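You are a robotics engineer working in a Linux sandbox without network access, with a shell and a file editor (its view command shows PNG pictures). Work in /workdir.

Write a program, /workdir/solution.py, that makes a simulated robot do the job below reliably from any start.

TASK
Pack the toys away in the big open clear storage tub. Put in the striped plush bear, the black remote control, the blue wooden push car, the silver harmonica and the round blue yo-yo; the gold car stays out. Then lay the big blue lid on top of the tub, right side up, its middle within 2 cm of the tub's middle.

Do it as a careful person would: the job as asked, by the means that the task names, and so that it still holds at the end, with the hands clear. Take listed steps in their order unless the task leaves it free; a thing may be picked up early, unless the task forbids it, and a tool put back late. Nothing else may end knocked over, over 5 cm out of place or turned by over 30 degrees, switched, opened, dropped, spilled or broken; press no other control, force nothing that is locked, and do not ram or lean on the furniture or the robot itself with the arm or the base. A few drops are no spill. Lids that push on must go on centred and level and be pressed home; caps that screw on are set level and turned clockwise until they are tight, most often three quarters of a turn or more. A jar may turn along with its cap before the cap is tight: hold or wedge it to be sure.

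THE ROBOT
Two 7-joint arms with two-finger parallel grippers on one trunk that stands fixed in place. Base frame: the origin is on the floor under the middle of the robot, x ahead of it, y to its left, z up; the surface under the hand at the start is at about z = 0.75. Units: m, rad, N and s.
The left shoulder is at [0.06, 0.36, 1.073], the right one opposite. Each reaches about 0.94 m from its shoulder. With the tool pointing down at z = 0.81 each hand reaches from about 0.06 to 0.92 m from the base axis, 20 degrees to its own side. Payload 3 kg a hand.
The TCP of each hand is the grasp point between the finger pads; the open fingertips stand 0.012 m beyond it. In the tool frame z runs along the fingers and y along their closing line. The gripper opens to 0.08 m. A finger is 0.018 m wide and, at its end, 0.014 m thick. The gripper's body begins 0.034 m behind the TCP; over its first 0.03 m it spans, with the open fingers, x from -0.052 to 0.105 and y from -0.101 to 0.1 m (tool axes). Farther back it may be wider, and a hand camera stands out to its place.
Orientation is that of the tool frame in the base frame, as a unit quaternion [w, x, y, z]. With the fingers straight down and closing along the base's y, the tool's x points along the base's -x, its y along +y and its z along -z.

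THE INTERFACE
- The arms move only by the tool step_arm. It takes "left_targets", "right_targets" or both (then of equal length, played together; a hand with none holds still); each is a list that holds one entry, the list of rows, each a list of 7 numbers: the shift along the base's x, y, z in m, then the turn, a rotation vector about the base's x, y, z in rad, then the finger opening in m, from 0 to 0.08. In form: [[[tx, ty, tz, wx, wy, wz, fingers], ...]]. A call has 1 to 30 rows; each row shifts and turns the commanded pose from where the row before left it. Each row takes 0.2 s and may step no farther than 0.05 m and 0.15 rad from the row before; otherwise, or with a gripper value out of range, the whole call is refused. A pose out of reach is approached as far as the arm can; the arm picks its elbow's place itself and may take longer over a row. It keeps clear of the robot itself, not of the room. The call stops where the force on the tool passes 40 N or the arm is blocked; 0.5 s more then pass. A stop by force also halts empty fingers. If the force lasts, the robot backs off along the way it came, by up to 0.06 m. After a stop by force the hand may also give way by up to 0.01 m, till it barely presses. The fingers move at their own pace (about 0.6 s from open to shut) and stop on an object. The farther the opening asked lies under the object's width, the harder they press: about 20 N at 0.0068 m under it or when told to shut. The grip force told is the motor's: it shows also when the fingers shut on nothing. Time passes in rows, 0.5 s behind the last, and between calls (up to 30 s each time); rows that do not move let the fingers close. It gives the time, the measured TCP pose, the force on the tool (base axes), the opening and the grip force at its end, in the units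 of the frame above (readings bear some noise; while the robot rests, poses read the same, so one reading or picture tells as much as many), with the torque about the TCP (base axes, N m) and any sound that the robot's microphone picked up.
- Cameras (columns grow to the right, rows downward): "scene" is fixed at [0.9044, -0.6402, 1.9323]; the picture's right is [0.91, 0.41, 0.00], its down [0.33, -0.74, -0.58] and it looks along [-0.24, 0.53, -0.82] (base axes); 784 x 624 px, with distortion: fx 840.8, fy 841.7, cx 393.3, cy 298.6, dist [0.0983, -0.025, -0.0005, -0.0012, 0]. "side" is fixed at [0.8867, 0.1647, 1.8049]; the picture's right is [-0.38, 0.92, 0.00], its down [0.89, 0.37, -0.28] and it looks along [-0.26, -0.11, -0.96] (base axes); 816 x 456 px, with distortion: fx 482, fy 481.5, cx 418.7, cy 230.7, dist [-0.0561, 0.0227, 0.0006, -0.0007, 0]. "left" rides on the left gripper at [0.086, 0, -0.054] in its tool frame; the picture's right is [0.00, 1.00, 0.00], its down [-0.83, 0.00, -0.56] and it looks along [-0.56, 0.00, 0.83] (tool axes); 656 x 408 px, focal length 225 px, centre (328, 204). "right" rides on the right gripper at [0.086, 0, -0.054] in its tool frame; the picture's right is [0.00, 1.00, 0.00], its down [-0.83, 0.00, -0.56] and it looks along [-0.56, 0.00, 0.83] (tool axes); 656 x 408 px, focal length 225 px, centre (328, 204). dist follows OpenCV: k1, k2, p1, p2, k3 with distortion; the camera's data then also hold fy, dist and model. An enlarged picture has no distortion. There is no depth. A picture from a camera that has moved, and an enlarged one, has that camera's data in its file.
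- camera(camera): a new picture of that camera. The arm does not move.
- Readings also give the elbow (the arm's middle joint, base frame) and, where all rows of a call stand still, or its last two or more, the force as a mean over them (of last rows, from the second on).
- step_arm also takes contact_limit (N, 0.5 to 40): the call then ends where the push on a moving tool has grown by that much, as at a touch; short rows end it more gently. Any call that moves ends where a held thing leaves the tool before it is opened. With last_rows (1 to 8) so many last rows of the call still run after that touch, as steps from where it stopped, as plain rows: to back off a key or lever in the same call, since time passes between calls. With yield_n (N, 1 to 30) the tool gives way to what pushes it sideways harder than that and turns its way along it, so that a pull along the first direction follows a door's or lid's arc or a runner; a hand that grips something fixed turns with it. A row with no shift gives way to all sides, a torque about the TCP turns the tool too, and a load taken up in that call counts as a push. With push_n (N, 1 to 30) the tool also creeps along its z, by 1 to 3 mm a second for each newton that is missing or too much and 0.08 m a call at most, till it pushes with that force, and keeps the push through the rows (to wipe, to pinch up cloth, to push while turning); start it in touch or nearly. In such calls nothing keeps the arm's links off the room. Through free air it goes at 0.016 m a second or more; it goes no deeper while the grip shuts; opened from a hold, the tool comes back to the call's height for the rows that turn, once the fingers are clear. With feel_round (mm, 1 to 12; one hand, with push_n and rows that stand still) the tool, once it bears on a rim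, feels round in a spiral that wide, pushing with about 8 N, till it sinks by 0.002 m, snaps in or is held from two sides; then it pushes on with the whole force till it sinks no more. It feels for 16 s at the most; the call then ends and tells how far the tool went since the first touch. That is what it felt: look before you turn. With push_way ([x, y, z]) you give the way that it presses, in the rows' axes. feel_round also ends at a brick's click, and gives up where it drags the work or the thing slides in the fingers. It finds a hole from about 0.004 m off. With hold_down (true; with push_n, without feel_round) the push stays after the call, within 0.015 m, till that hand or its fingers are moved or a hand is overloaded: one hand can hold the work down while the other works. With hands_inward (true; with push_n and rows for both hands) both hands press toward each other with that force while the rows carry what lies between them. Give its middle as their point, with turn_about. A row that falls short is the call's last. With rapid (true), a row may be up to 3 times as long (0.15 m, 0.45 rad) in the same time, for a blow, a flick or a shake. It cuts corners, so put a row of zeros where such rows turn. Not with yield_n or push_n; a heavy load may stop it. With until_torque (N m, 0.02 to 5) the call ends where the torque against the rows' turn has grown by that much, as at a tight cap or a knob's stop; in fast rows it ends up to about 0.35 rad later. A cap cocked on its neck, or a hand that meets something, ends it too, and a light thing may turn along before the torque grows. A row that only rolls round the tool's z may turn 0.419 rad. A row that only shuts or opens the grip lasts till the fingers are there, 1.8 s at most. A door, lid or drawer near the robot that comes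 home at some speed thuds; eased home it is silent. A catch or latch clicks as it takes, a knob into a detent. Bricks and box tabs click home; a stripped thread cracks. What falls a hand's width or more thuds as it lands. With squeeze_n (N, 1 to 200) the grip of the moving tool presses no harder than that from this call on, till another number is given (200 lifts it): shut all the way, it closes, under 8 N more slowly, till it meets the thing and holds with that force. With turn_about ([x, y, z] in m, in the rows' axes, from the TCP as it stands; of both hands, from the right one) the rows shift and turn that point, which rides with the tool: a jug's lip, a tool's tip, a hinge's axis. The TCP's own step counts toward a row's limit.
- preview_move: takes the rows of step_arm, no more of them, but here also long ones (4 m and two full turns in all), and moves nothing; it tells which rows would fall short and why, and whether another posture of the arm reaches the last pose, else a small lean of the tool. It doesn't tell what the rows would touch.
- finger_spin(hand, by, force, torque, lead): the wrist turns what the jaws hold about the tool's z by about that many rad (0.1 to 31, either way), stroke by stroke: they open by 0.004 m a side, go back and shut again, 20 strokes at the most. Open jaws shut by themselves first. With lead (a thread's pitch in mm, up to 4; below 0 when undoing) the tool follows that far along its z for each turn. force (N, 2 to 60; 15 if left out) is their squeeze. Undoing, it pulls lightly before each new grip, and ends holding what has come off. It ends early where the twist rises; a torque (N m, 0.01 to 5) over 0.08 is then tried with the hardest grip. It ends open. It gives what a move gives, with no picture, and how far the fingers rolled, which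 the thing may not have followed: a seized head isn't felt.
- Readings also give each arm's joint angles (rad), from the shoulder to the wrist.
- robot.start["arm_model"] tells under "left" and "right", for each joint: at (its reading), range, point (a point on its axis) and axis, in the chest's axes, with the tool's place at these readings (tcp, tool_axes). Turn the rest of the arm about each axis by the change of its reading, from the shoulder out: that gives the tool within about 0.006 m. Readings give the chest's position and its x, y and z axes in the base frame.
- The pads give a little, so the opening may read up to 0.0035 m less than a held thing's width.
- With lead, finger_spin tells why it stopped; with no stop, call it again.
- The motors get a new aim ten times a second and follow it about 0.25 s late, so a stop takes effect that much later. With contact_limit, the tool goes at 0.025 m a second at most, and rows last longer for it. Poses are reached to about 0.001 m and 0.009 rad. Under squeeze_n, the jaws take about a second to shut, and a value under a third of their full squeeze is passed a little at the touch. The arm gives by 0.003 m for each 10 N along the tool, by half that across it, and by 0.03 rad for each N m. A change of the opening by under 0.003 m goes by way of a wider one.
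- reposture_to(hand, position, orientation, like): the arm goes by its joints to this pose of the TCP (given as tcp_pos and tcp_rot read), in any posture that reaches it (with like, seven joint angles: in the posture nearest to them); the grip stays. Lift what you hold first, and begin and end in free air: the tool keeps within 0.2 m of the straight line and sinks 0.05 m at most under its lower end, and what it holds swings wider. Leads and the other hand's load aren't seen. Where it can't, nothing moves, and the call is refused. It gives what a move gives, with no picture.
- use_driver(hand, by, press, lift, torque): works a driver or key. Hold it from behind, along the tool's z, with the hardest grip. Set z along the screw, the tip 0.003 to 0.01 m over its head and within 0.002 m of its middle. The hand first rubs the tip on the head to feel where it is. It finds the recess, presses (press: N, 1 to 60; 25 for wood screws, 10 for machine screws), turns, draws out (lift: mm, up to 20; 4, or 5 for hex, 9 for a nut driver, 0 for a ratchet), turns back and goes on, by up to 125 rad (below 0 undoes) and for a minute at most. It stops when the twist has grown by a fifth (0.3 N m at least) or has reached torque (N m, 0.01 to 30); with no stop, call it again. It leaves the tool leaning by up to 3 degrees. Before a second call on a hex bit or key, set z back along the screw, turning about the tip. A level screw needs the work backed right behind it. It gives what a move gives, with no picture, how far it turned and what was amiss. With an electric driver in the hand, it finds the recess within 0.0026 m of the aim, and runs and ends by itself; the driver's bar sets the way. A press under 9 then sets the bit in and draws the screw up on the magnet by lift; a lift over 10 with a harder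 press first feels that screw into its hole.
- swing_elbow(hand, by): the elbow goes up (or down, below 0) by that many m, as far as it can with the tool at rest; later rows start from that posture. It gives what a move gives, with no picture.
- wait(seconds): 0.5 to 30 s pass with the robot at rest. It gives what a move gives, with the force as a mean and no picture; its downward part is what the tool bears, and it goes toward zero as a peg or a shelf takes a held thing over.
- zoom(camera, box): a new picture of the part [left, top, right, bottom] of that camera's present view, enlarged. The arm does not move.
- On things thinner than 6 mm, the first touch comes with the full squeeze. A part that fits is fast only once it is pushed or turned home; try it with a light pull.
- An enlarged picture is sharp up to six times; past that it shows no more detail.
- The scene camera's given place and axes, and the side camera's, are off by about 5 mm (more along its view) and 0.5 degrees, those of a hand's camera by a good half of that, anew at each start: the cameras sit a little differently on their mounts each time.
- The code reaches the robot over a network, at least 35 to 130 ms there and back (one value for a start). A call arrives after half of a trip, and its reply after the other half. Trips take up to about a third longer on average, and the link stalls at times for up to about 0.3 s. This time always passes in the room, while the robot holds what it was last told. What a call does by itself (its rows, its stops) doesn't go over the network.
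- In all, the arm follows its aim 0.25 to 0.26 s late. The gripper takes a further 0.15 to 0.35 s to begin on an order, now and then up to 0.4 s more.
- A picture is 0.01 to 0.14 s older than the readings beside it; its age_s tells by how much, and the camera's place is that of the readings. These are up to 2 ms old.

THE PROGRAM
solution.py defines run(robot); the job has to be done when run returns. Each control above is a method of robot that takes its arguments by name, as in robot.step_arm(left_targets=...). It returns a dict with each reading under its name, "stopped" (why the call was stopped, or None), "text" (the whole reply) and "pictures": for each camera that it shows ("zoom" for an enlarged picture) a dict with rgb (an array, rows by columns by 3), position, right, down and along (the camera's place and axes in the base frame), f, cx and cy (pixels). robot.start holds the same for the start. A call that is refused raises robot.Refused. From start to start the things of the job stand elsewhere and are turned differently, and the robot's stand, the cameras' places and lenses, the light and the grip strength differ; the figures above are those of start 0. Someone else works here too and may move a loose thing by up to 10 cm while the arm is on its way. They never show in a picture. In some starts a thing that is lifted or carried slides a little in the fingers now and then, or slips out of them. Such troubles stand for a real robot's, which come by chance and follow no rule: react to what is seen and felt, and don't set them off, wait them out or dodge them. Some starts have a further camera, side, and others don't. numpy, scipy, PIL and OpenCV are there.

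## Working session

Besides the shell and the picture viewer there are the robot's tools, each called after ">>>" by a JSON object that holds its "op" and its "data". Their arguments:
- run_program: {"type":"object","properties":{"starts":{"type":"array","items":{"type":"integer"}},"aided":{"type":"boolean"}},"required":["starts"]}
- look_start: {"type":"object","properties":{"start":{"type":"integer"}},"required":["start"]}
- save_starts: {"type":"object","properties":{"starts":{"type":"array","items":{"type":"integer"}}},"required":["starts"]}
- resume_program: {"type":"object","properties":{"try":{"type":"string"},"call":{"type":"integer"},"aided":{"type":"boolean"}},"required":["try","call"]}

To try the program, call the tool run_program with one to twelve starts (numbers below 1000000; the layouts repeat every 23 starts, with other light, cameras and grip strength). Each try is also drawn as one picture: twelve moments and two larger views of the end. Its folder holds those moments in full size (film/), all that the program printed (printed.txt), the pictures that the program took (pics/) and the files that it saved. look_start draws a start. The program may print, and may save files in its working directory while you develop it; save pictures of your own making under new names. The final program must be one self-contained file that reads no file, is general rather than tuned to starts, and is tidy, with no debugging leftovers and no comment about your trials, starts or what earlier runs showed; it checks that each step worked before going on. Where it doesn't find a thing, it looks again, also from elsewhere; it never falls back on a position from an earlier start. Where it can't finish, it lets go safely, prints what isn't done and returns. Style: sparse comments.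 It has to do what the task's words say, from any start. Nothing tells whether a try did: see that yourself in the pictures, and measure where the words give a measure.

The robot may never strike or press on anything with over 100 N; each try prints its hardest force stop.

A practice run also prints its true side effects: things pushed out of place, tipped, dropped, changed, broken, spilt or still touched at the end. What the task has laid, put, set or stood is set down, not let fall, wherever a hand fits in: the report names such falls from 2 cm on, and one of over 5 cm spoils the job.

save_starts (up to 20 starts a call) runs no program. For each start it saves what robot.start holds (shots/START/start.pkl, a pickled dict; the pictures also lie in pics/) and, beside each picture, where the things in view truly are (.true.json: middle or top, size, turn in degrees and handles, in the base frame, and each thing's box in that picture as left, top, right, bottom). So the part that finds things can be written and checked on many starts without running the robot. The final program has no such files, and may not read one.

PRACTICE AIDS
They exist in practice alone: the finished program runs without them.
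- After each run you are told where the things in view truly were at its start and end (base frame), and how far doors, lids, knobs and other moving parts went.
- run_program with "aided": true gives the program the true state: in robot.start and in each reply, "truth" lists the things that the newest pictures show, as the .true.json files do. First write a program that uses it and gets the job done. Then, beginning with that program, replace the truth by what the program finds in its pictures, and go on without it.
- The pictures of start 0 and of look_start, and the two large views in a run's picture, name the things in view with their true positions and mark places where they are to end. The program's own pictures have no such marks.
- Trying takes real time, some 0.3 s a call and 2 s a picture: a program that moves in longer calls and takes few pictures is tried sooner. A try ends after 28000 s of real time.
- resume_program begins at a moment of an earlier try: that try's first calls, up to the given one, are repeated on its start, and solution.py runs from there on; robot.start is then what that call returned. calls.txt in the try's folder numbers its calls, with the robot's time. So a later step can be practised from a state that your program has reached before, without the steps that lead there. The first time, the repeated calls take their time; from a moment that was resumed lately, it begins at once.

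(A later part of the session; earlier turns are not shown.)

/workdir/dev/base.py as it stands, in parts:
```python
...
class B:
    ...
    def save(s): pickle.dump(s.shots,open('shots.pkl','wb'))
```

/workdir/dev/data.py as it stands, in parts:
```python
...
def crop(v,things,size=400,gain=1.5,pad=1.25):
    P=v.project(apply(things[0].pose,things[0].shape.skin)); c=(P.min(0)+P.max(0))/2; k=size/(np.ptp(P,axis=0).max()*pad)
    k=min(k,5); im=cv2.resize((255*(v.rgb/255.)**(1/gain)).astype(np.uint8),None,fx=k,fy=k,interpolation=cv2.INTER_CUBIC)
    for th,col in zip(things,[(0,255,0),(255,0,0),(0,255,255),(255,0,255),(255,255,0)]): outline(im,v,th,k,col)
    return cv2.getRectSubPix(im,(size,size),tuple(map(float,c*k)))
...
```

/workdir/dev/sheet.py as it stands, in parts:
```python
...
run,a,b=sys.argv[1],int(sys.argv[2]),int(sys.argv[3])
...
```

View /workdir/runs/088_start436/film.png

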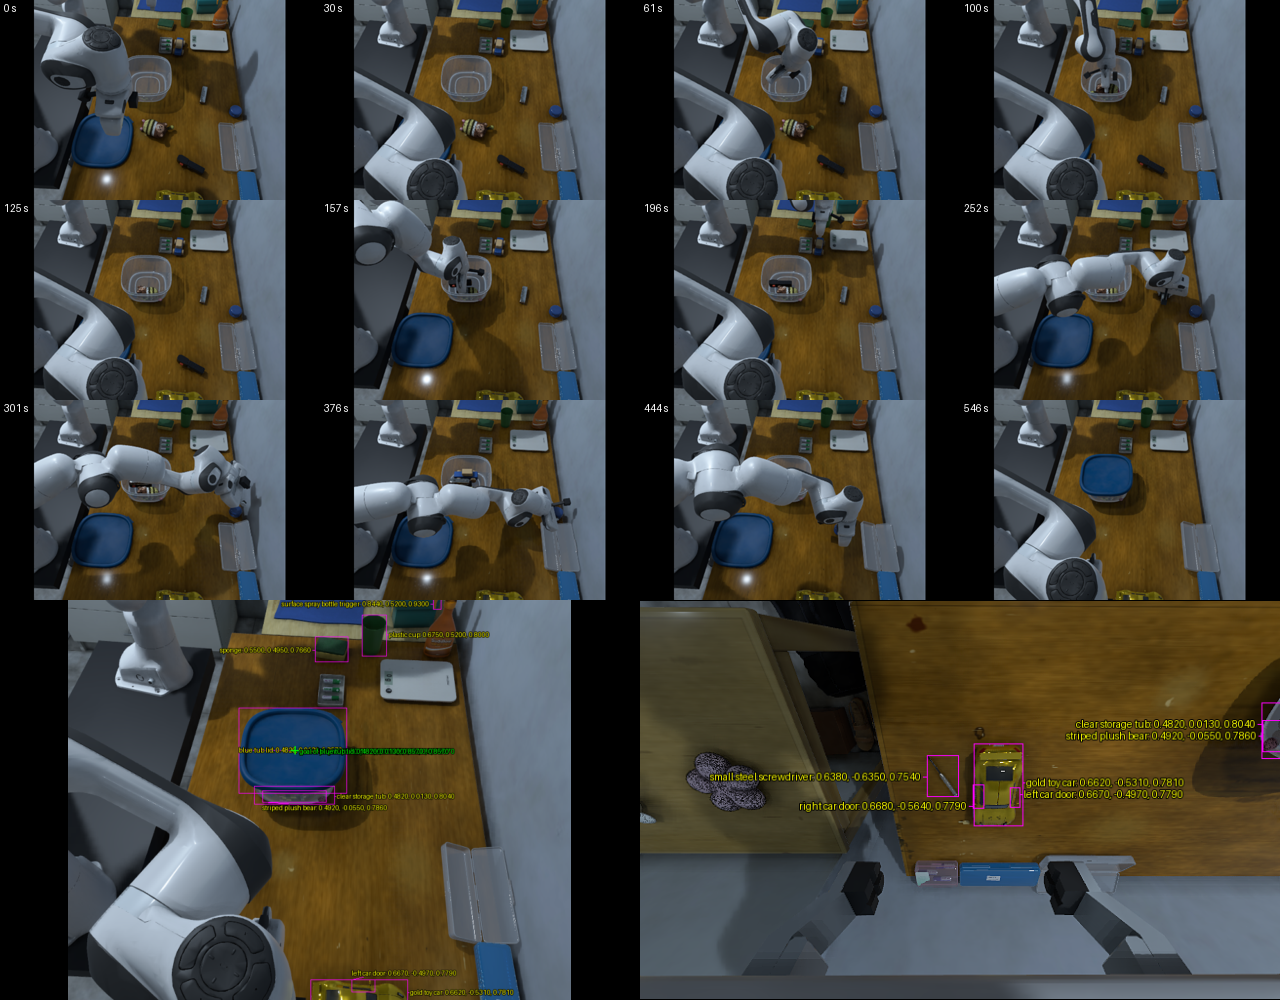

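```bash
cd /workdir; cat src/a_base.py src/e_arm.py src/f_world.py
```

```text
"""Pack five toys into the clear tub and lay the blue lid on it."""
from collections import Counter
from contextlib import suppress
from dataclasses import dataclass, replace
from functools import cached_property, lru_cache
from itertools import product

import cv2
import numpy as np
from scipy.ndimage import gaussian_filter1d
from scipy.optimize import least_squares
from scipy.spatial.transform import Rotation

TABLE = 0.75
SIDES = {"left": 1, "right": -1}
OTHER = {"left": "right", "right": "left"}
SHOULDER = {side: np.array([0.06, 0.36 * s, 1.073]) for side, s in SIDES.items()}
WRIST_REACH = 0.7165
OPEN = 0.08
UP = np.array([0.0, 0.0, 1.0])
DOWN = np.diag([-1.0, 1.0, -1.0, 1.0])
DEG = np.pi / 180


class Halt(Exception):
    """A move or a check went wrong, so the step is begun anew."""


class GiveUp(Exception):
    """The job cannot be finished."""


# ---------------------------------------------------------------- poses (4 x 4)

def shift(x=0.0, y=0.0, z=0.0):
    pose = np.eye(4)
    pose[:3, 3] = x, y, z
    return pose


def turn(x=0.0, y=0.0, z=0.0):
    pose = np.eye(4)
    pose[:3, :3] = cv2.Rodrigues(np.array([x, y, z], float))[0]
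    return pose


def on_table(x, y, yaw, height=0.0):
    return shift(x, y, TABLE + height) @ turn(z=yaw)


def at_height(pose, z):
    return shift(z=z - pose[2, 3]) @ pose


def apply(pose, points):
    return np.asarray(points) @ pose[:3, :3].T + pose[:3, 3]


def yaw_of(pose):
    return np.arctan2(pose[1, 0], pose[0, 0])


def wrap(angle, period=2 * np.pi):
    return (angle + period / 2) % period - period / 2


def rotvec(pose):
    return Rotation.from_matrix(pose[:3, :3]).as_rotvec()


def gap(a, b):
    return np.linalg.norm(a[:2, 3] - b[:2, 3])


def unit(vector):
    return vector / max(np.linalg.norm(vector), 1e-9)


def lean_and_yaw(side, tool):
    """Split a tool pose into its lean and a yaw that is unwrapped to suit the last joint."""
    axis = np.array([tool[1, 2], -tool[0, 2], 0.0])
    lean = unit(axis) * np.arccos(np.clip(-tool[2, 2], -1, 1))
    out = tool[:2, 3] - SHOULDER[side][:2]
    middle = np.arctan2(out[1], out[0]) - SIDES[side] * np.pi / 4
    twist = wrap(yaw_of(turn(*-lean) @ tool @ DOWN) - middle)
    return lean, middle + twist, twist


def wrist_of(side, tool, rise=0.0):
    along = tool[:3, 2]
    flange = tool[:3, 3] - 0.207 * along
    back = SHOULDER[side] + rise * UP - flange
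    return flange + 0.088 * unit(back - along * (back @ along))


def reachable(side, tool, spare=0.0):
    stretch = np.linalg.norm(wrist_of(side, tool) - SHOULDER[side])
    if not 0.23 < stretch < WRIST_REACH - spare:
        return False
    outward = tool[:2, 2] @ unit(tool[:2, 3] - SHOULDER[side][:2])
    if outward > 0.25 + stretch:
        return False
    return abs(lean_and_yaw(side, tool)[2]) < 2.6


# ---------------------------------------------------------------- moving

TRAVEL = TABLE + 0.22
UPPER_ARM, FOREARM = 0.3266, 0.3928


def plain_posture(side, tool):
    """Joint angles, roughly, with the elbow upright between shoulder and wrist."""
    x, y, z = reach = wrist_of(side, tool) - SHOULDER[side]
    span = min(np.linalg.norm(reach), WRIST_REACH)
    raised = np.arccos((span ** 2 + UPPER_ARM ** 2 - FOREARM ** 2) / (2 * span * UPPER_ARM))
    bent = np.arccos((span ** 2 - UPPER_ARM ** 2 - FOREARM ** 2) / (2 * FOREARM * UPPER_ARM))
    shoulder, elbow = np.arctan2(np.hypot(x, y), z) - raised - 14.6 * DEG, bent + 26.7 * DEG
    wrist = np.pi - shoulder - elbow - np.arcsin(tool[:2, 2] @ unit(reach[:2]))
    s = SIDES[side]
    return np.array([-s * np.arctan2(y, x), shoulder, 0, elbow, 0, wrist, s * lean_and_yaw(side, tool)[2] - np.pi / 4])


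class Arms:
    """Straight, guarded moves of the two hands, and their latest readings."""

    def __init__(self, robot):
        self.robot, self.reading = robot, robot.start
        self.aim = {side: self.pose(side) for side in SIDES}
        self.opening = dict.fromkeys(SIDES, OPEN)

    def pose(self, side):
        pose = shift(*self.reading[f"{side}_tcp_pos"])
        pose[:3, :3] = Rotation.from_quat(np.roll(self.reading[f"{side}_tcp_rot"], -1)).as_matrix()
        return pose

    def width(self, side):
        return self.reading[f"{side}_width"]

    def holds(self, side):
        self.reading = self.robot.wait(seconds=0.5)
        return self.opening[side] == 0 and self.width(side) > 0.005

    def rows(self, side, waypoints, stride):
        rows, here = [], self.aim[side]
        for goal in waypoints:
            start, end = (np.r_[pose[:3, 3], np.hstack(lean_and_yaw(side, pose)[:2])] for pose in (here, goal))
            change = end - start
            swing = np.linalg.norm(change[3:6]) + abs(change[6])
            count = int(np.ceil(max(np.linalg.norm(change[:3]) / stride, swing / min(0.14, 5 * stride), 1)))
            pace = np.ones(count) if count < 3 else np.r_[0.3, 0.7, np.ones(count), 0.6, 0.3, 0.15]
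            for part in np.cumsum(pace) / pace.sum():
                state = start + part * change
                there = shift(*state[:3]) @ turn(*state[3:6]) @ turn(z=state[6]) @ DOWN
                step = np.r_[there[:3, 3] - here[:3, 3], rotvec(there @ np.linalg.inv(here)), self.opening[side]]
                rows.append(step.tolist())
                here = there
        return rows

    def follow(self, routes, stride, **options):
        """Move the hands along their waypoints, to arrive together, until a stop; gives how far short they ended."""
        rows = {side: self.rows(side, route, stride) for side, route in routes.items()}
        count = max(map(len, rows.values()))
        for side in rows:
            rows[side][:0] = [[0.0] * 6 + [float(self.opening[side])]] * (count - len(rows[side]))
        for first in range(0, count, 30):
            targets = {f"{side}_targets": [rows[side][first:first + 30]] for side in rows}
            self.reading = self.robot.step_arm(**targets, **options)
            if self.reading["stopped"]:
                break
        misses = []
        for side, route in routes.items():
            off = np.linalg.inv(self.pose(side)) @ route[-1]
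            misses.append(max(np.linalg.norm(off[:3, 3]), 0.1 * np.linalg.norm(rotvec(off))))
            self.aim[side] = self.pose(side) if self.reading["stopped"] or misses[-1] > 0.006 else route[-1]
        return max(misses)

    def go_both(self, routes, stride=0.04):
        if self.follow(routes, stride) > 0.012 or self.reading["stopped"]:
            raise Halt(self.reading["stopped"] or "the arm fell short")

    def go(self, side, *waypoints, stride=0.04):
        self.go_both({side: waypoints}, stride)

    def feel(self, side, goal, force=2.5, via=()):
        """Creep toward the goal until a touch; gives the way that is left."""
        self.aim[side] = self.pose(side)
        return self.follow({side: [*via, goal]}, 0.004, contact_limit=force)

    def ease(self, side):
        """Take the load off fingertips that bear on something, since they may snag there as they shut."""
        if self.reading[f"{side}_contact_force"][2] > 1.5:
            self.follow({side: [shift(z=0.0018) @ self.aim[side]]}, 0.004)

    def back_off(self, side, step):
        self.aim[side] = self.pose(side)
        self.follow({side: [shift(z=0.004) @ self.aim[side] @ step]}, 0.01)

    def set_fingers(self, side, opening, squeeze=200):
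        self.opening[side] = opening
        self.follow({side: [self.aim[side]]}, 0.04, squeeze_n=squeeze)

    def route(self, side, goal):
        """Up, across at a height that clears the tub, and down."""
        here = self.aim[side]
        if gap(here, goal) < 0.012 and np.abs(here - goal)[:3, :3].max() < 0.12:
            return [goal]
        return [at_height(pose, TRAVEL) for pose in (here, goal) if pose[2, 3] < TRAVEL - 0.005] + [goal]

    def unwind(self, side):
        """Bring a drifted elbow upright, since the arm cannot stretch out from such a posture."""
        if abs(self.reading[f"{side}_joint angles"][2]) < 0.4:
            return
        self.follow({side: [at_height(self.aim[side], max(self.aim[side][2, 3], TRAVEL + 0.03))]}, 0.04)
        pose = self.pose(side)
        with suppress(self.robot.Refused):
            self.reading = self.robot.reposture_to(
                hand=side, position=pose[:3, 3].tolist(), like=plain_posture(side, pose).tolist(),
                orientation=np.roll(Rotation.from_matrix(pose[:3, :3]).as_quat(), 1).tolist())
            self.aim[side] = pose

    def travel(self, goals):
        """Take the empty hands to these poses, opening them on the way."""
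        for side in goals:
            self.unwind(side)
            self.opening[side] = OPEN
        self.go_both({side: self.route(side, goal) for side, goal in goals.items()})

    def park(self, side):
        rest = shift(0.52, 0.6 * SIDES[side], TABLE + 0.33) @ DOWN
        if gap(self.aim[side], rest) > 0.02:
            self.travel({side: rest})

    def reach(self, side, goal):
        self.park(OTHER[side])
        self.travel({side: goal})


# ---------------------------------------------------------------- keeping track

# Camera places for the left hand, mirrored for the right: x, y, height, heading and slant.
TOURS = (((0.40, 0.24, 0.36, 0, 12), (0.58, 0.36, 0.30, -75, 26), (0.62, 0.20, 0.32, -5, 32), (0.56, 0.44, 0.36, 0, 20)),
         ((0.66, 0.34, 0.32, 0, 24), (0.52, 0.17, 0.36, -15, 14), (0.34, 0.30, 0.34, -40, 14), (0.42, 0.50, 0.38, 15, 14)))
FOUND, SEEN = 0.52, 0.4


def nearer_side(point):
    return "left" if point[1] > 0 else "right"


def vantage(side, point, aside):
    """A pose for looking down on a point, as steeply as the reach allows."""
    out = point[:2] - SHOULDER[side][:2]
    heading, height = np.arctan2(out[1], out[0]), np.clip(point[2] - TABLE + 0.26, 0.31, 0.37)
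    for slant in np.arange(8, 60, 4) * DEG:
        place = apply(shift(*point) @ turn(z=heading), (-0.31 * np.tan(slant - 8 * DEG), aside, 0))
        tool = looking_from(*place[:2], height, heading, slant)
        if reachable(side, tool, 0.02):
            break
    return tool


def drift(a, b):
    """The farthest that any point of a thing lies apart between two sightings."""
    if a.shape is not b.shape:
        return np.inf
    return np.linalg.norm(apply(a.pose, a.shape.hull) - apply(b.pose, a.shape.hull), axis=1).max()


class World:
    """What is known of the things, and the looks that keep it up to date."""

    def __init__(self, robot, arms):
        self.robot, self.arms = robot, arms
        self.mounts = dict.fromkeys(SIDES, np.eye(4))
        self.tub = self.clutter = None
        self.mapped = False
        self.things, self.lost = {}, {}
        self.vacated = []
        self.inspection = None

    def lose(self, item, point):
        self.things.pop(item, None)
        self.lost[item] = point

    def put(self, item, thing):
        self.lost.pop(item, None)
        self.things[item] = thing

    def in_tub(self, point, margin=0.0):
        return squircle_norm(self.tub, point[..., :2]) < TUB_WALL + margin

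    def packed(self, but=None):
        return {item: thing for item, thing in self.things.items()
                if item in TOYS and item is not but and self.in_tub(thing.middle)}

    def blue_toys(self):
        return [self.things[toy] for toy in (CAR, YOYO) if toy in self.things]

    def over_tub(self, but=None):
        """What may hide the tub or a toy in it."""
        lid = self.things.get(LID)
        return list(self.packed(but).values()) + ([lid] if lid and lid.top > TABLE + 0.05 else [])

    def obstacles(self, but, tub=True):
        relief = self.clutter.with_tub(self.tub) if tub else self.clutter
        for item, thing in self.things.items():
            if item is not but and (tub or item not in self.packed()):
                relief = relief.with_thing(thing)
        return relief

    def surround(self, item):
        others = [thing for other, thing in self.things.items() if other is not item and other is not LID]
        if item is LID or item in self.packed():
            return Surround(others)
        return Surround(others + [Sighting(TUB, self.tub)], self.clutter)

    def shoot(self, side):
        picture = self.robot.camera(camera=side)["pictures"][side]
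        return View(side, picture, self.arms.width(side), self.mounts[side])

    def look_over(self, point, side=None):
        side = side or nearer_side(point)
        views = []
        for aside in (-0.06, 0.06):
            self.arms.reach(side, vantage(side, point, aside))
            views.append(self.shoot(side))
            if self.mapped:
                self.clutter = weed_clutter(self.clutter, views[-1])
        return views

    def look_back(self, side, place, height):
        """A view with the hand turned round, which takes the camera farther out."""
        back = SHOULDER[side][:2] - place
        self.arms.reach(side, looking_from(*place, height, np.arctan2(back[1], back[0]), 20 * DEG))
        return self.shoot(side)

    def look_behind_tub(self):
        middle = self.tub[:2, 3]
        return [self.look_back(nearer_side(middle), middle + 0.22 * np.array([np.cos(bearing), np.sin(bearing)]), 0.33)
                for bearing in (-55 * DEG, 0, 55 * DEG)]

    def shows_key(self, remote):
        """Tells whether the remote's orange key is to be seen, so that it does not lie on it."""
        key = apply(remote.pose, next(part.skin for part in remote.shape.parts if part.colour == "orange"))
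        middle, across = key.mean(0), remote.pose[:3, 1]
        place = middle + 3 * across * (across @ (middle - remote.middle))
        with suppress(Halt):
            view = self.look_back(nearer_side(place), place[:2], 0.26)
            return np.mean(sample(view.paints["orange"], view.project(key)[None])) > 0.45
        return False

    def survey(self):
        """Look over the whole table, and again from elsewhere, until all is found."""
        for number, tour in enumerate(TOURS * 2):
            views = []
            for x, y, height, heading, slant in tour:
                self.arms.travel({side: looking_from(x, s * y, height, s * heading * DEG, slant * DEG)
                                  for side, s in SIDES.items()})
                views += map(self.shoot, SIDES)
            if not (self.calibrate(views, 0.85 - 0.1 * number) if self.tub is None else self.find_tub(views)):
                continue
            if number > 1 or not self.mapped:
                self.clutter, self.mapped = map_clutter(views), False
            for item in (LID, BEAR, CAR, YOYO, REMOTE, HARMONICA):
                if item not in self.things:
                    self.find(item, views)
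            if len(self.things) > len(TOYS):
                if not self.mapped:
                    self.clutter, self.mapped = map_clutter(views, [*self.things.values(), Sighting(TUB, self.tub)]), True
                return
        missing = ["tub"] if self.tub is None else [item.name for item in (*TOYS, LID) if item not in self.things]
        raise GiveUp("these are not to be seen: " + ", ".join(missing))

    def calibrate(self, views, least_share):
        """Find the empty tub together with how the cameras sit on their mounts, from these views and steep ones."""
        rough = search_tub(views, mounts=self.mounts)
        if not rough:
            return False
        steep = [view for side in SIDES for view in self.look_over(rough[0][:3, 3], side)]
        close = search_tub(steep, mounts=rough[1])
        if not close or gap(rough[0], close[0]) > 0.012:
            return False
        tub, mounts, share = fit_tub(steep + views, close[0], mounts=close[1])
        if share < least_share:
            return False
        self.tub, self.mounts = tub, mounts
        for view in views:
            view.remount(mounts[view.side])
        return True

    def move_tub(self, tub):
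        tub = on_table(*tub[:2, 3], yaw_of(self.tub) + wrap(yaw_of(tub) - yaw_of(self.tub), np.pi / 2))
        for thing in self.packed().values():
            thing.pose = tub @ np.linalg.inv(self.tub) @ thing.pose
        self.tub = tub

    def correct_tub(self, tub, views, hiders):
        """A single view is trusted only for a clear move, the more so when the lid hides most of the rim."""
        covered = any(thing.shape is LID_SHAPE for thing in [*hiders, *self.over_tub()])
        if len(views) > 1 or gap(tub, self.tub) > (0.018 if covered else 0.006):
            self.move_tub(tub)

    def track_tub(self, views, hiders=()):
        """Tells whether the tub is still seen about where it was."""
        tub, _, share = fit_tub(views, self.tub, [*hiders, *self.over_tub()])
        seen = share > 0.7 or share > 0.4 and gap(tub, self.tub) < 0.006
        if seen:
            self.correct_tub(tub, views, hiders)
        return seen

    def find_tub(self, views, hiders=()):
        if self.track_tub(views, hiders):
            return True
        fit = search_tub(views, hiders)
        if fit:
            self.correct_tub(fit[0], views, hiders)
        return bool(fit)

    def find(self, item, views):
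        """Search these views for a thing outside the tub."""
        surround = self.surround(item)
        allowed = (PLAN[..., 0] > 0.2) & (np.abs(PLAN[..., 1]) < 0.7)
        if item is not LID:
            taken = self.clutter
            for thing in surround.things:
                taken = taken if thing.shape is TUB else taken.with_thing(thing)
            allowed &= (taken.at(PLAN) == 0) & ~self.in_tub(PLAN, 0.008)
        misses = sum(np.linalg.norm(PLAN - place[:2], axis=2) < 0.03 for other, place in self.vacated if other is item)
        allowed &= misses < (2 if self.mapped else 1)
        may_lean = item is LID and item in self.lost
        thing = find_thing(views, item, surround, allowed, (0.0, 0.05, LID_SEAT) if may_lean else (0.0,))
        if thing and may_lean:
            lid = fit_lid(views, thing, self.blue_toys())
            propped = lid.tilt > 5 * DEG or max(lid.top, thing.top) > TABLE + 0.04
            if lid.score > thing.score + (-0.02 if propped else 0.025):
                thing = lid
        if thing and thing.score > FOUND:
            self.put(item, thing)
        return item in self.things

    def recheck(self, item, side):
        """The thing as this hand sees it now, near where it was."""
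        thing = self.things[item]
        matcher = Matcher([self.shoot(side)], thing, self.surround(item))
        best = matcher.fit(thing, FLAT)
        if self.arms.aim[side][2, 3] > thing.top + 0.03 and thing.tilt < DEG:
            other = matcher.fit_any(item, thing)
            best = other if other.score > best.score + 0.015 else best
        return matcher.scored(best)

    def inspect(self):
        """Measure the tub and what lies in it or on it."""
        lid = self.things.get(LID)
        if lid and (self.in_tub(lid.middle) or lid.bottom > TABLE + 0.07):
            return self.inspect_lid(lid)
        views = self.look_over(self.tub[:3, 3])
        if not self.find_tub(views):
            return self.survey()
        if self.inspection:
            for view, earlier in zip(views, self.inspection[0]):
                # Steel has the colour of the tub's floor, so there it shows only as a change.
                new = novelty(view, earlier, self.tub @ np.linalg.inv(self.inspection[1]))
                view.paints.update({colour: view.paints[colour] * new for colour in ("steel", "steel flank")})
        for toy in TOYS[::-1]:
            if toy in self.packed() or toy in self.lost and self.in_tub(self.lost[toy], 0.1):
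                self.find_inside(toy, views)
        if HARMONICA in self.things and HARMONICA not in self.packed():
            self.inspection = views, self.tub

    def inspect_lid(self, lid):
        lid = fit_lid(self.look_over(lid.middle), lid, self.blue_toys())
        if lid.score < FOUND:
            return self.lose(LID, lid.middle)
        self.put(LID, lid)
        # The lid lies this low only with the rim in its groove, and then it shows where the tub is.
        if lid.tilt < 2 * DEG and abs(lid.pose[2, 3] - TABLE - LID_SEAT) < 0.003:
            self.move_tub(lid.pose)

    def find_inside(self, toy, views):
        surround = Surround(self.over_tub(toy))
        fits = []
        if toy in self.things:
            matcher = Matcher(views, self.things[toy], surround)
            if matcher.whole < 0.6:
                return
            fits.append(matcher.scored(matcher.fit(self.things[toy], LOOSE)))
        if not fits or fits[0].score < FOUND:
            fits.append(find_thing(views, toy, surround, self.in_tub(PLAN), (TUB_FLOOR, 0.04)))
        best = max(filter(None, fits), key=lambda fit: fit.score, default=None)
        risen = best and toy in self.things and best.top > self.things[toy].top + 0.02
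        if best and best.score > (FOUND if risen else SEEN):
            self.put(toy, best)

    def refresh(self):
        """Look for what was lost round where it was last, then in the tub and behind it, then everywhere."""
        if self.tub is None:
            self.survey()
        for item, point in list(self.lost.items()):
            self.find(item, self.look_over(point))
        self.inspect()
        for item in list(self.lost):
            self.find(item, self.look_behind_tub())
        if self.lost:
            self.vacated += self.lost.items()
            self.survey()
```

```bash
cd /workdir; cat src/g_job.py; cut -c1-200 runs/088_start436/calls.txt | head -20; wc -l runs/088_start436/calls.txt; ls runs/088_start436/pics | grep -c png
```

```text
# ---------------------------------------------------------------- the job

class Job:
    def __init__(self, robot):
        self.arms = Arms(robot)
        self.world = World(robot, self.arms)
        self.item = self.grasp = None
        self.tried = []
        self.tries, self.misses, self.draws, self.drags, self.hauls, self.repacks = (Counter() for _ in range(6))
        self.unsighted = set()
        self.hauled = np.zeros(3)

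    def undone(self):
        """The toys that are not in the tub below its rim, and the lid unless it lies level and centred on top."""
        world = self.world
        done = [toy for toy, thing in world.packed().items() if thing.top < TABLE + TUB_HEIGHT - 0.004 or self.repacks[toy] > 1]
        lid = world.things.get(LID)
        if lid and gap(lid.pose, world.tub) < 0.011 and abs(lid.pose[2, 3] - TABLE - LID_SEAT) < 0.014 and lid.tilt < 6 * DEG:
            done.append(LID)
        return [item for item in (*TOYS, LID) if item not in done]

    def work(self):
        """Pack the toys in their order, leaving one for later only if it resists, then lay the lid on."""
        trouble = "it does not come right"
        for _ in range(90):
            try:
                self.world.refresh()
                undone = self.undone()
                if not undone:
                    return
                item = self.item = min(undone, key=lambda item: (item is LID, self.tries[item] // 8))
                self.tries[item] += 1
                if self.tries[item] > (20 if item is LID else 15):
                    break
                self.cover() if item is LID else self.pack(item)
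            except Halt as halt:
                trouble = str(halt)
                self.recover()
        raise GiveUp(trouble)

    def recover(self):
        """Set down what is still held where it was taken from, and lift the hand."""
        if not self.grasp:
            return
        arms, side, home = self.arms, self.grasp.side, self.grasp.tool
        with suppress(Halt):
            arms.park(OTHER[side])
            if arms.holds(side) and gap(arms.aim[side], home) > 0.012:
                self.carry(self.item, *arms.route(side, shift(z=0.06) @ home), stride=0.02)
        if arms.holds(side):
            arms.feel(side, at_height(arms.aim[side], home[2, 3]))
        self.let_go(self.grasp.opening)

    def let_go(self, opening):
        arms, side, self.grasp = self.arms, self.grasp.side, None
        arms.set_fingers(side, opening)
        here = arms.aim[side]
        arms.follow({side: [at_height(here, max(here[2, 3] + 0.03, TABLE + 0.15))]}, 0.015)

    def take(self, item, grasp):
        """Lower the hand round the thing, watching that it stays put, and grip it. Gives the grasp as made."""
        arms, world, side = self.arms, self.world, grasp.side
        self.tried.append(grasp.tool)
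        self.misses[item] += 1
        for confirmed in (False, True):
            arms.reach(side, shift(z=0.1) @ grasp.tool)
            thing, seen = world.things[item], world.recheck(item, side)
            if seen.score < SEEN or gap(seen.pose, thing.pose) > 0.015:
                world.lose(item, thing.middle)
                raise Halt(f"the {item.name} is not where it was")
            world.things[item] = seen
            if drift(thing, seen) > 0.02:
                raise Halt(f"the {item.name} lies otherwise")
            grasp = self.grasp = replace(grasp, tool=seen.pose @ np.linalg.inv(thing.pose) @ grasp.tool)
            arms.opening[side] = grasp.opening
            arms.go(side, shift(z=0.06) @ grasp.tool)
            if arms.feel(side, grasp.tool, 3.5) > grasp.grip.leeway:
                world.lose(item, seen.middle)
                raise Halt(f"the fingers do not get round the {item.name}")
            if confirmed:
                break
            late = world.recheck(item, side)
            if late.score > 0.35 and drift(seen, late) < 0.014:
                break
            self.let_go(grasp.opening)
        arms.ease(side)
        arms.set_fingers(side, 0.0, 10 if grasp.grip.risk else 200)
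        world.lose(item, seen.middle)
        if not -(0.05 if item.soft else 0.009) < arms.width(side) - grasp.grip.width < 0.007:
            raise Halt(f"the {item.name} is not gripped")
        self.misses[item] = 0
        return grasp

    def pack(self, toy):
        world = self.world
        thing = world.things[toy]
        self.repacks[toy] += toy in world.packed()
        others = world.obstacles(toy)
        options = grasps(toy, thing, others, self.tried)
        plan = plan_stow(toy, thing, options, Packer(world.tub, world.packed(toy)))
        draw = None
        if not plan or self.draws[toy] < 2 and (plan[0].cost > 3 or plan[1].cost > 0.045 or plan[1].fall > 0.018):
            draw = plan_draw(thing, options, others, world.tub)
        if draw and plan and np.linalg.norm(draw[1]) < 0.015:
            draw = None
        awkward = (draw or plan)[0].cost + 2 * self.misses[toy] ** 2 if draw or plan else np.inf
        if awkward > 8 and toy not in world.packed() and self.make_room(toy, awkward / 2):
            return
        if draw:
            grasp = self.take(toy, draw[0])
            if thing.shape.round and grasp.grip.x > 0.008:
                self.deepen(toy, grasp)
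            self.draw(toy, grasp, *draw[1:])
        elif plan:
            self.stow(toy, thing.shape, self.take(toy, plan[0]), plan[1])
        else:
            world.lose(toy, thing.middle)
            raise Halt(f"there is no way to grip the {toy.name}")

    def make_room(self, toy, limit):
        """Slide the toy clear, or else the tub aside, if that costs less than the limit; tells whether it was done."""
        world = self.world
        thing = world.things[toy]
        on_top = toy is not REMOTE or world.shows_key(thing)
        drag = plan_drag(toy, thing, world.obstacles(toy), world.tub, self.tried, on_top)
        if drag and drag[0].cost * 2 ** self.drags[toy] < limit:
            self.drag(toy, *drag, on_top)
            return True
        room = limit > 8 and self.hauls[toy] < 2 and plan_room(toy, thing, world.obstacles(toy, tub=False), world.tub, limit)
        if room:
            self.hauls[toy] += 1
            self.haul(*room)
        return bool(room)

    def carry(self, item, *waypoints, stride, escort=None):
        """Move what is held, noting where it is in case it slips. The escort is a route for the other hand."""
        side = self.grasp.side
        try:
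            self.arms.go_both({side: waypoints, OTHER[side]: escort} if escort else {side: waypoints}, stride)
        finally:
            self.world.lose(item, (self.arms.pose(side) @ self.grasp.held)[:3, 3])

    def deepen(self, toy, grasp):
        """A round thing pinched short of its middle squirts out when lifted, so slide it in and grip it again."""
        arms, side = self.arms, grasp.side
        short = (grasp.tool - grasp.tool @ grasp.held)[:2, 3]
        self.carry(toy, shift(*0.75 * short) @ grasp.tool, stride=0.006)
        arms.set_fingers(side, grasp.opening)
        arms.go(side, grasp.tool, stride=0.006)
        arms.set_fingers(side, 0.0, 20)
        if not arms.holds(side):
            raise Halt(f"the {toy.name} is not gripped")

    def draw(self, toy, grasp, move, lift):
        """Shift the toy to where it can be gripped better."""
        goal = shift(*move) @ grasp.tool
        self.carry(toy, shift(z=lift) @ grasp.tool, at_height(goal, grasp.tool[2, 3] + lift), stride=0.012)
        self.arms.feel(grasp.side, shift(z=-0.002) @ goal)
        self.let_go(grasp.opening)
        self.draws[toy] += 1

    def drag(self, toy, press, move, on_top):
        """Slide a toy clear with the shut fingertips, which bear lightly on its top or push its end."""
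        arms, side = self.arms, press.side
        self.tried.append(press.tool)
        self.misses[toy] = 0
        self.drags[toy] += 1
        hover, over = shift(z=0.11) @ press.tool, shift(z=0.008) @ press.tool
        arms.reach(side, hover)
        self.grasp = press
        self.world.lose(toy, (press.tool @ press.held)[:3, 3] + move / 2)
        arms.set_fingers(side, 0.0, 10)
        arms.go(side, at_height(over @ PORCH, hover[2, 3]), shift(z=0.04) @ over @ PORCH, stride=0.02)
        left = arms.feel(side, shift(z=-0.015 * on_top) @ press.tool, 2, via=[over @ PORCH, over])
        if on_top and 0.004 < left < 0.04:
            arms.follow({side: [shift(*move) @ arms.aim[side]]}, 0.004, push_n=4, push_way=[0, 0, -1])
        elif not on_top and left < 0.004:
            arms.feel(side, shift(*move + 0.01 * unit(move)) @ press.tool, 5)
        arms.back_off(side, PORCH)
        self.let_go(0.0)

    def haul(self, pinch, move):
        """Slide the tub by its rim, and see how far it went."""
        arms, world, side = self.arms, self.world, pinch.side
        before = world.tub
        arms.reach(side, shift(z=0.12) @ pinch.tool)
        if not world.track_tub([world.shoot(side)]) or gap(before, world.tub) > 0.008:
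            raise Halt("the tub is not where it was")
        arms.opening[side] = pinch.opening
        arms.go(side, shift(z=0.035) @ pinch.tool)
        if arms.feel(side, pinch.tool, 3.5) < pinch.grip.leeway:
            arms.set_fingers(side, 0.0, 10)
            arms.feel(side, shift(*move) @ arms.aim[side], 12)
        self.grasp = pinch
        self.let_go(pinch.opening)
        world.inspect()
        self.hauled += (world.tub - before)[:3, 3]

    def put_tub_back(self):
        while np.linalg.norm(self.hauled) > 0.015 and self.hauls[LID] < 3:
            self.hauls[LID] += 1
            pinch = plan_haul(self.world.tub, self.world.obstacles(None, tub=False), -self.hauled)
            if pinch:
                self.haul(pinch, -self.hauled)

    def doubt_tub(self, item):
        """What is held can hide the tub, so put it down for a proper look, but only once."""
        if item not in self.unsighted:
            self.unsighted.add(item)
            raise Halt("the tub is not where it was")

    def stow(self, toy, shape, grasp, stow):
        arms, world, side = self.arms, self.world, grasp.side
        high = TABLE + 0.14 + grasp.grip.z
        self.carry(toy, at_height(grasp.tool, high), at_height(stow.tool, high), stride=0.03)
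        for margin in (0.0, 0.004, 0.008):
            held = Sighting(shape, arms.pose(side) @ grasp.held)
            if not world.track_tub([world.shoot(side)], [held]):
                self.doubt_tub(toy)
            stow = Packer(world.tub, world.packed(), margin).best(toy, shape, grasp)
            if not stow:
                break
            self.carry(toy, at_height(stow.tool, high - 0.01), stride=0.02)
            left = arms.feel(side, shift(z=-0.001) @ stow.tool)
            if not arms.holds(side):
                raise Halt(f"the {toy.name} slipped")
            if left < 0.009 + 2 * margin:
                self.let_go(release_opening(toy, grasp.grip))
                world.put(toy, Sighting(shape, stow.rest))
                return
            self.carry(toy, at_height(arms.aim[side], high), stride=0.02)
        raise Halt(f"there is no room for the {toy.name}")

    def cover(self):
        arms, world = self.arms, self.world
        self.put_tub_back()
        lying = world.things[LID].pose
        grasp, seat = plan_lid(lying, world.tub, world.obstacles(LID), self.tried)
        side, other = grasp.side, OTHER[grasp.side]
        arms.park(other)
        arms.unwind(other)
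        grasp = self.take(LID, grasp)
        held = sagging(grasp.held)
        level = on_table(*lying[:2, 3], yaw_of(lying)) @ np.linalg.inv(held)
        over = shift(z=0.045) @ world.tub @ seat @ np.linalg.inv(held)
        x, y = world.tub[:2, 3] + (-0.03, 0.29 * SIDES[other])
        watch = looking_from(x, y, 0.33, SIDES[side] * 80 * DEG, 52 * DEG)
        self.carry(LID, at_height(grasp.tool, TRAVEL), at_height(level, TRAVEL), over, stride=0.02, escort=[watch])
        # The other hand's camera shows how the lid really hangs.
        for above in (0.03, 0.018, -0.003):
            view, tool = world.shoot(other), arms.pose(side)
            lid = fit_held_lid(view, tool, held)
            if lid.score < SEEN:
                raise Halt("the lid is not in the hand")
            if above < 0.03:
                world.track_tub([view], [lid])
            elif not world.find_tub([view], [lid]):
                self.doubt_tub(LID)
            held = np.linalg.inv(tool) @ lid.pose
            goal = shift(z=above) @ world.tub @ seat @ np.linalg.inv(held)
            if above > 0:
                self.carry(LID, goal, stride=0.009)
        if arms.feel(side, goal, 3) > 0.018:
            raise Halt("the lid does not go down on the tub")
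        self.let_go(0.03)
        world.put(LID, Sighting(LID_SHAPE, world.tub @ seat))
        world.track_tub([world.shoot(other)])


def run(robot):
    job = Job(robot)
    try:
        job.work()
    except (GiveUp, robot.Refused) as trouble:
        job.recover()
        with suppress(Halt, GiveUp):
            job.put_tub_back()
        print(f"Stopped, because {trouble}. Not in place:", ", ".join(item.name for item in job.undone()))
    if np.linalg.norm(job.hauled) > 0.04:
        print("The tub is not back in its place.")
    for side in SIDES:
        with suppress(Halt):
            job.arms.park(side)
1 2.4 s step_arm
2 2.5 s camera
3 2.5 s camera
4 6.7 s step_arm
5 6.8 s camera
6 6.9 s camera
7 10.5 s step_arm
8 10.5 s camera
9 10.6 s camera
10 13.6 s step_arm
11 13.7 s camera
12 13.8 s camera
13 18.1 s step_arm
14 22.4 s step_arm
15 22.5 s camera
16 24.9 s step_arm
17 25.0 s camera
18 29.6 s step_arm
19 34.4 s step_arm
20 34.4 s camera
220 runs/088_start436/calls.txt
61
```

```bash
cd /workdir; ls runs/088_start436/film; sed -n 105,200p runs/088_start436/calls.txt | paste - - - -; paste <(grep camera runs/088_start436/calls.txt) <(ls runs/088_start436/pics | grep png | tail -n +1) | tail -40; ls runs/088_start436/pics | head -8; cat dev/sheet.py
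```

```text
00_0s.png
01_30s.png
02_61s.png
03_100s.png
04_125s.png
05_157s.png
06_196s.png
07_252s.png
08_301s.png
09_376s.png
10_444s.png
11_546s.png
105 258.7 s camera	106 259.5 s step_arm	107 266.0 s step_arm	108 267.0 s wait
109 268.2 s step_arm	110 271.2 s step_arm	111 273.4 s step_arm	112 275.5 s reposture_to
113 281.6 s step_arm	114 286.6 s step_arm	115 286.7 s camera	116 288.9 s step_arm
117 289.0 s camera	118 295.2 s step_arm	119 300.6 s step_arm	120 306.1 s step_arm
121 308.7 s step_arm	122 315.3 s step_arm	123 316.8 s step_arm	124 320.6 s step_arm
125 322.9 s step_arm	126 323.7 s step_arm	127 326.5 s step_arm	128 328.6 s step_arm
129 330.0 s reposture_to	130 333.8 s step_arm	131 333.8 s camera	132 336.1 s step_arm
133 336.2 s camera	134 341.4 s step_arm	135 346.3 s step_arm	136 346.4 s camera
137 349.0 s step_arm	138 349.1 s camera	139 356.0 s step_arm	140 362.6 s step_arm
141 365.5 s step_arm	142 365.6 s camera	143 366.8 s step_arm	144 371.7 s step_arm
145 371.8 s camera	146 374.6 s step_arm	147 375.6 s step_arm	148 376.7 s step_arm
149 377.7 s step_arm	150 379.7 s step_arm	151 380.7 s wait	152 387.3 s step_arm
153 388.5 s step_arm	154 393.3 s step_arm	155 394.5 s step_arm	156 397.9 s step_arm
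157 404.4 s step_arm	158 406.2 s step_arm	159 406.3 s camera	160 408.7 s step_arm
161 408.8 s camera	162 413.6 s step_arm	163 418.6 s step_arm	164 418.7 s camera
165 421.2 s step_arm	166 421.3 s camera	167 430.1 s step_arm	168 430.9 s step_arm
169 432.4 s reposture_to	170 438.0 s step_arm	171 438.0 s camera	172 439.1 s step_arm
173 443.7 s step_arm	174 443.7 s camera	175 445.5 s step_arm	176 452.0 s step_arm
177 454.8 s step_arm	178 454.9 s camera	179 456.0 s step_arm	180 462.6 s step_arm
181 464.2 s step_arm	182 465.2 s wait	183 466.4 s step_arm	184 469.6 s step_arm
185 471.8 s step_arm	186 473.9 s reposture_to	187 480.5 s step_arm	188 481.3 s step_arm
189 486.3 s step_arm	190 486.3 s camera	191 487.3 s step_arm	192 488.7 s reposture_to
193 490.9 s step_arm	194 491.0 s camera	195 492.3 s step_arm	196 494.0 s reposture_to
197 500.6 s step_arm	198 502.0 s step_arm	199 502.1 s camera	200 503.6 s step_arm
62 148.5 s camera	060_left.png
74 177.6 s camera	064_left.png
78 182.9 s camera	070_right.png
80 195.9 s camera	073_right.png
83 202.0 s camera	079_right.png
86 210.0 s camera	093_left.png
94 228.6 s camera	098_left.png
96 231.0 s camera	101_left.png
99 245.0 s camera	104_left.png
102 250.7 s camera	108_left.png
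105 258.7 s camera	117_left.png
115 286.7 s camera	119_left.png
117 289.0 s camera	123_right.png
131 333.8 s camera	126_right.png
133 336.2 s camera	130_right.png
136 346.4 s camera	142_left.png
138 349.1 s camera	144_left.png
142 365.6 s camera	161_right.png
145 371.8 s camera	163_right.png
159 406.3 s camera	166_left.png
161 408.8 s camera	168_left.png
164 418.7 s camera	173_right.png
166 421.3 s camera	176_right.png
171 438.0 s camera	192_right.png
174 443.7 s camera	194_right.png
178 454.9 s camera	197_left.png
190 486.3 s camera	200_left.png
194 491.0 s camera	205_right.png
199 502.1 s camera	209_right.png
202 508.2 s camera	213_right.png
206 519.0 s camera	226_left.png
208 520.3 s camera	230_left.png
210 521.4 s camera	236_left.png
214 527.4 s camera	239_left.png
217 538.0 s camera	243_right.png
219 540.6 s camera	245_right.png
	247_right.png
	252_right.png
	255_left.png
	257_left.png
000_left.json
000_left.png
000_right.json
000_right.png
000_scene.json
000_scene.png
000_side.json
000_side.png
import sys,glob,os
from PIL import Image, ImageDraw
run,a,b=sys.argv[1],int(sys.argv[2]),int(sys.argv[3])
cols=int(sys.argv[4]) if len(sys.argv)>4 else 5
fs=[f for f in sorted(glob.glob(f'/workdir/runs/{run}/pics/*.png')) if a<=int(os.path.basename(f)[:3])<=b]
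w=min(656,1600//cols); h=int(w*408/656)
S=Image.new('RGB',(cols*w,(len(fs)+cols-1)//cols*h))
for i,f in enumerate(fs):
    im=Image.open(f).convert('RGB').resize((w,h)); ImageDraw.Draw(im).text((4,4),os.path.basename(f),fill=(255,255,0)); S.paste(im,((i%cols)*w,(i//cols)*h))
S.save('/tmp/sheet.png'); print(len(fs))
```

```bash
cd /workdir; python3 - <<'E'
from PIL import Image, ImageDraw
fs=['07_252s','08_301s','09_376s','10_444s']
S=Image.new('RGB',(4*400,600))
for i,f in enumerate(fs):
    im=Image.open(f'runs/088_start436/film/{f}.png').convert('RGB'); w,h=im.size
    c=im.crop((int(w*0.62),int(h*0.35),int(w*0.96),h)).resize((400,600)); ImageDraw.Draw(c).text((4,4),f,fill=(255,255,0)); S.paste(c,(i*400,0))
S.save('/tmp/a.png')
E
python3 dev/sheet.py 088_start436 161 213 3
```

```text
13
```

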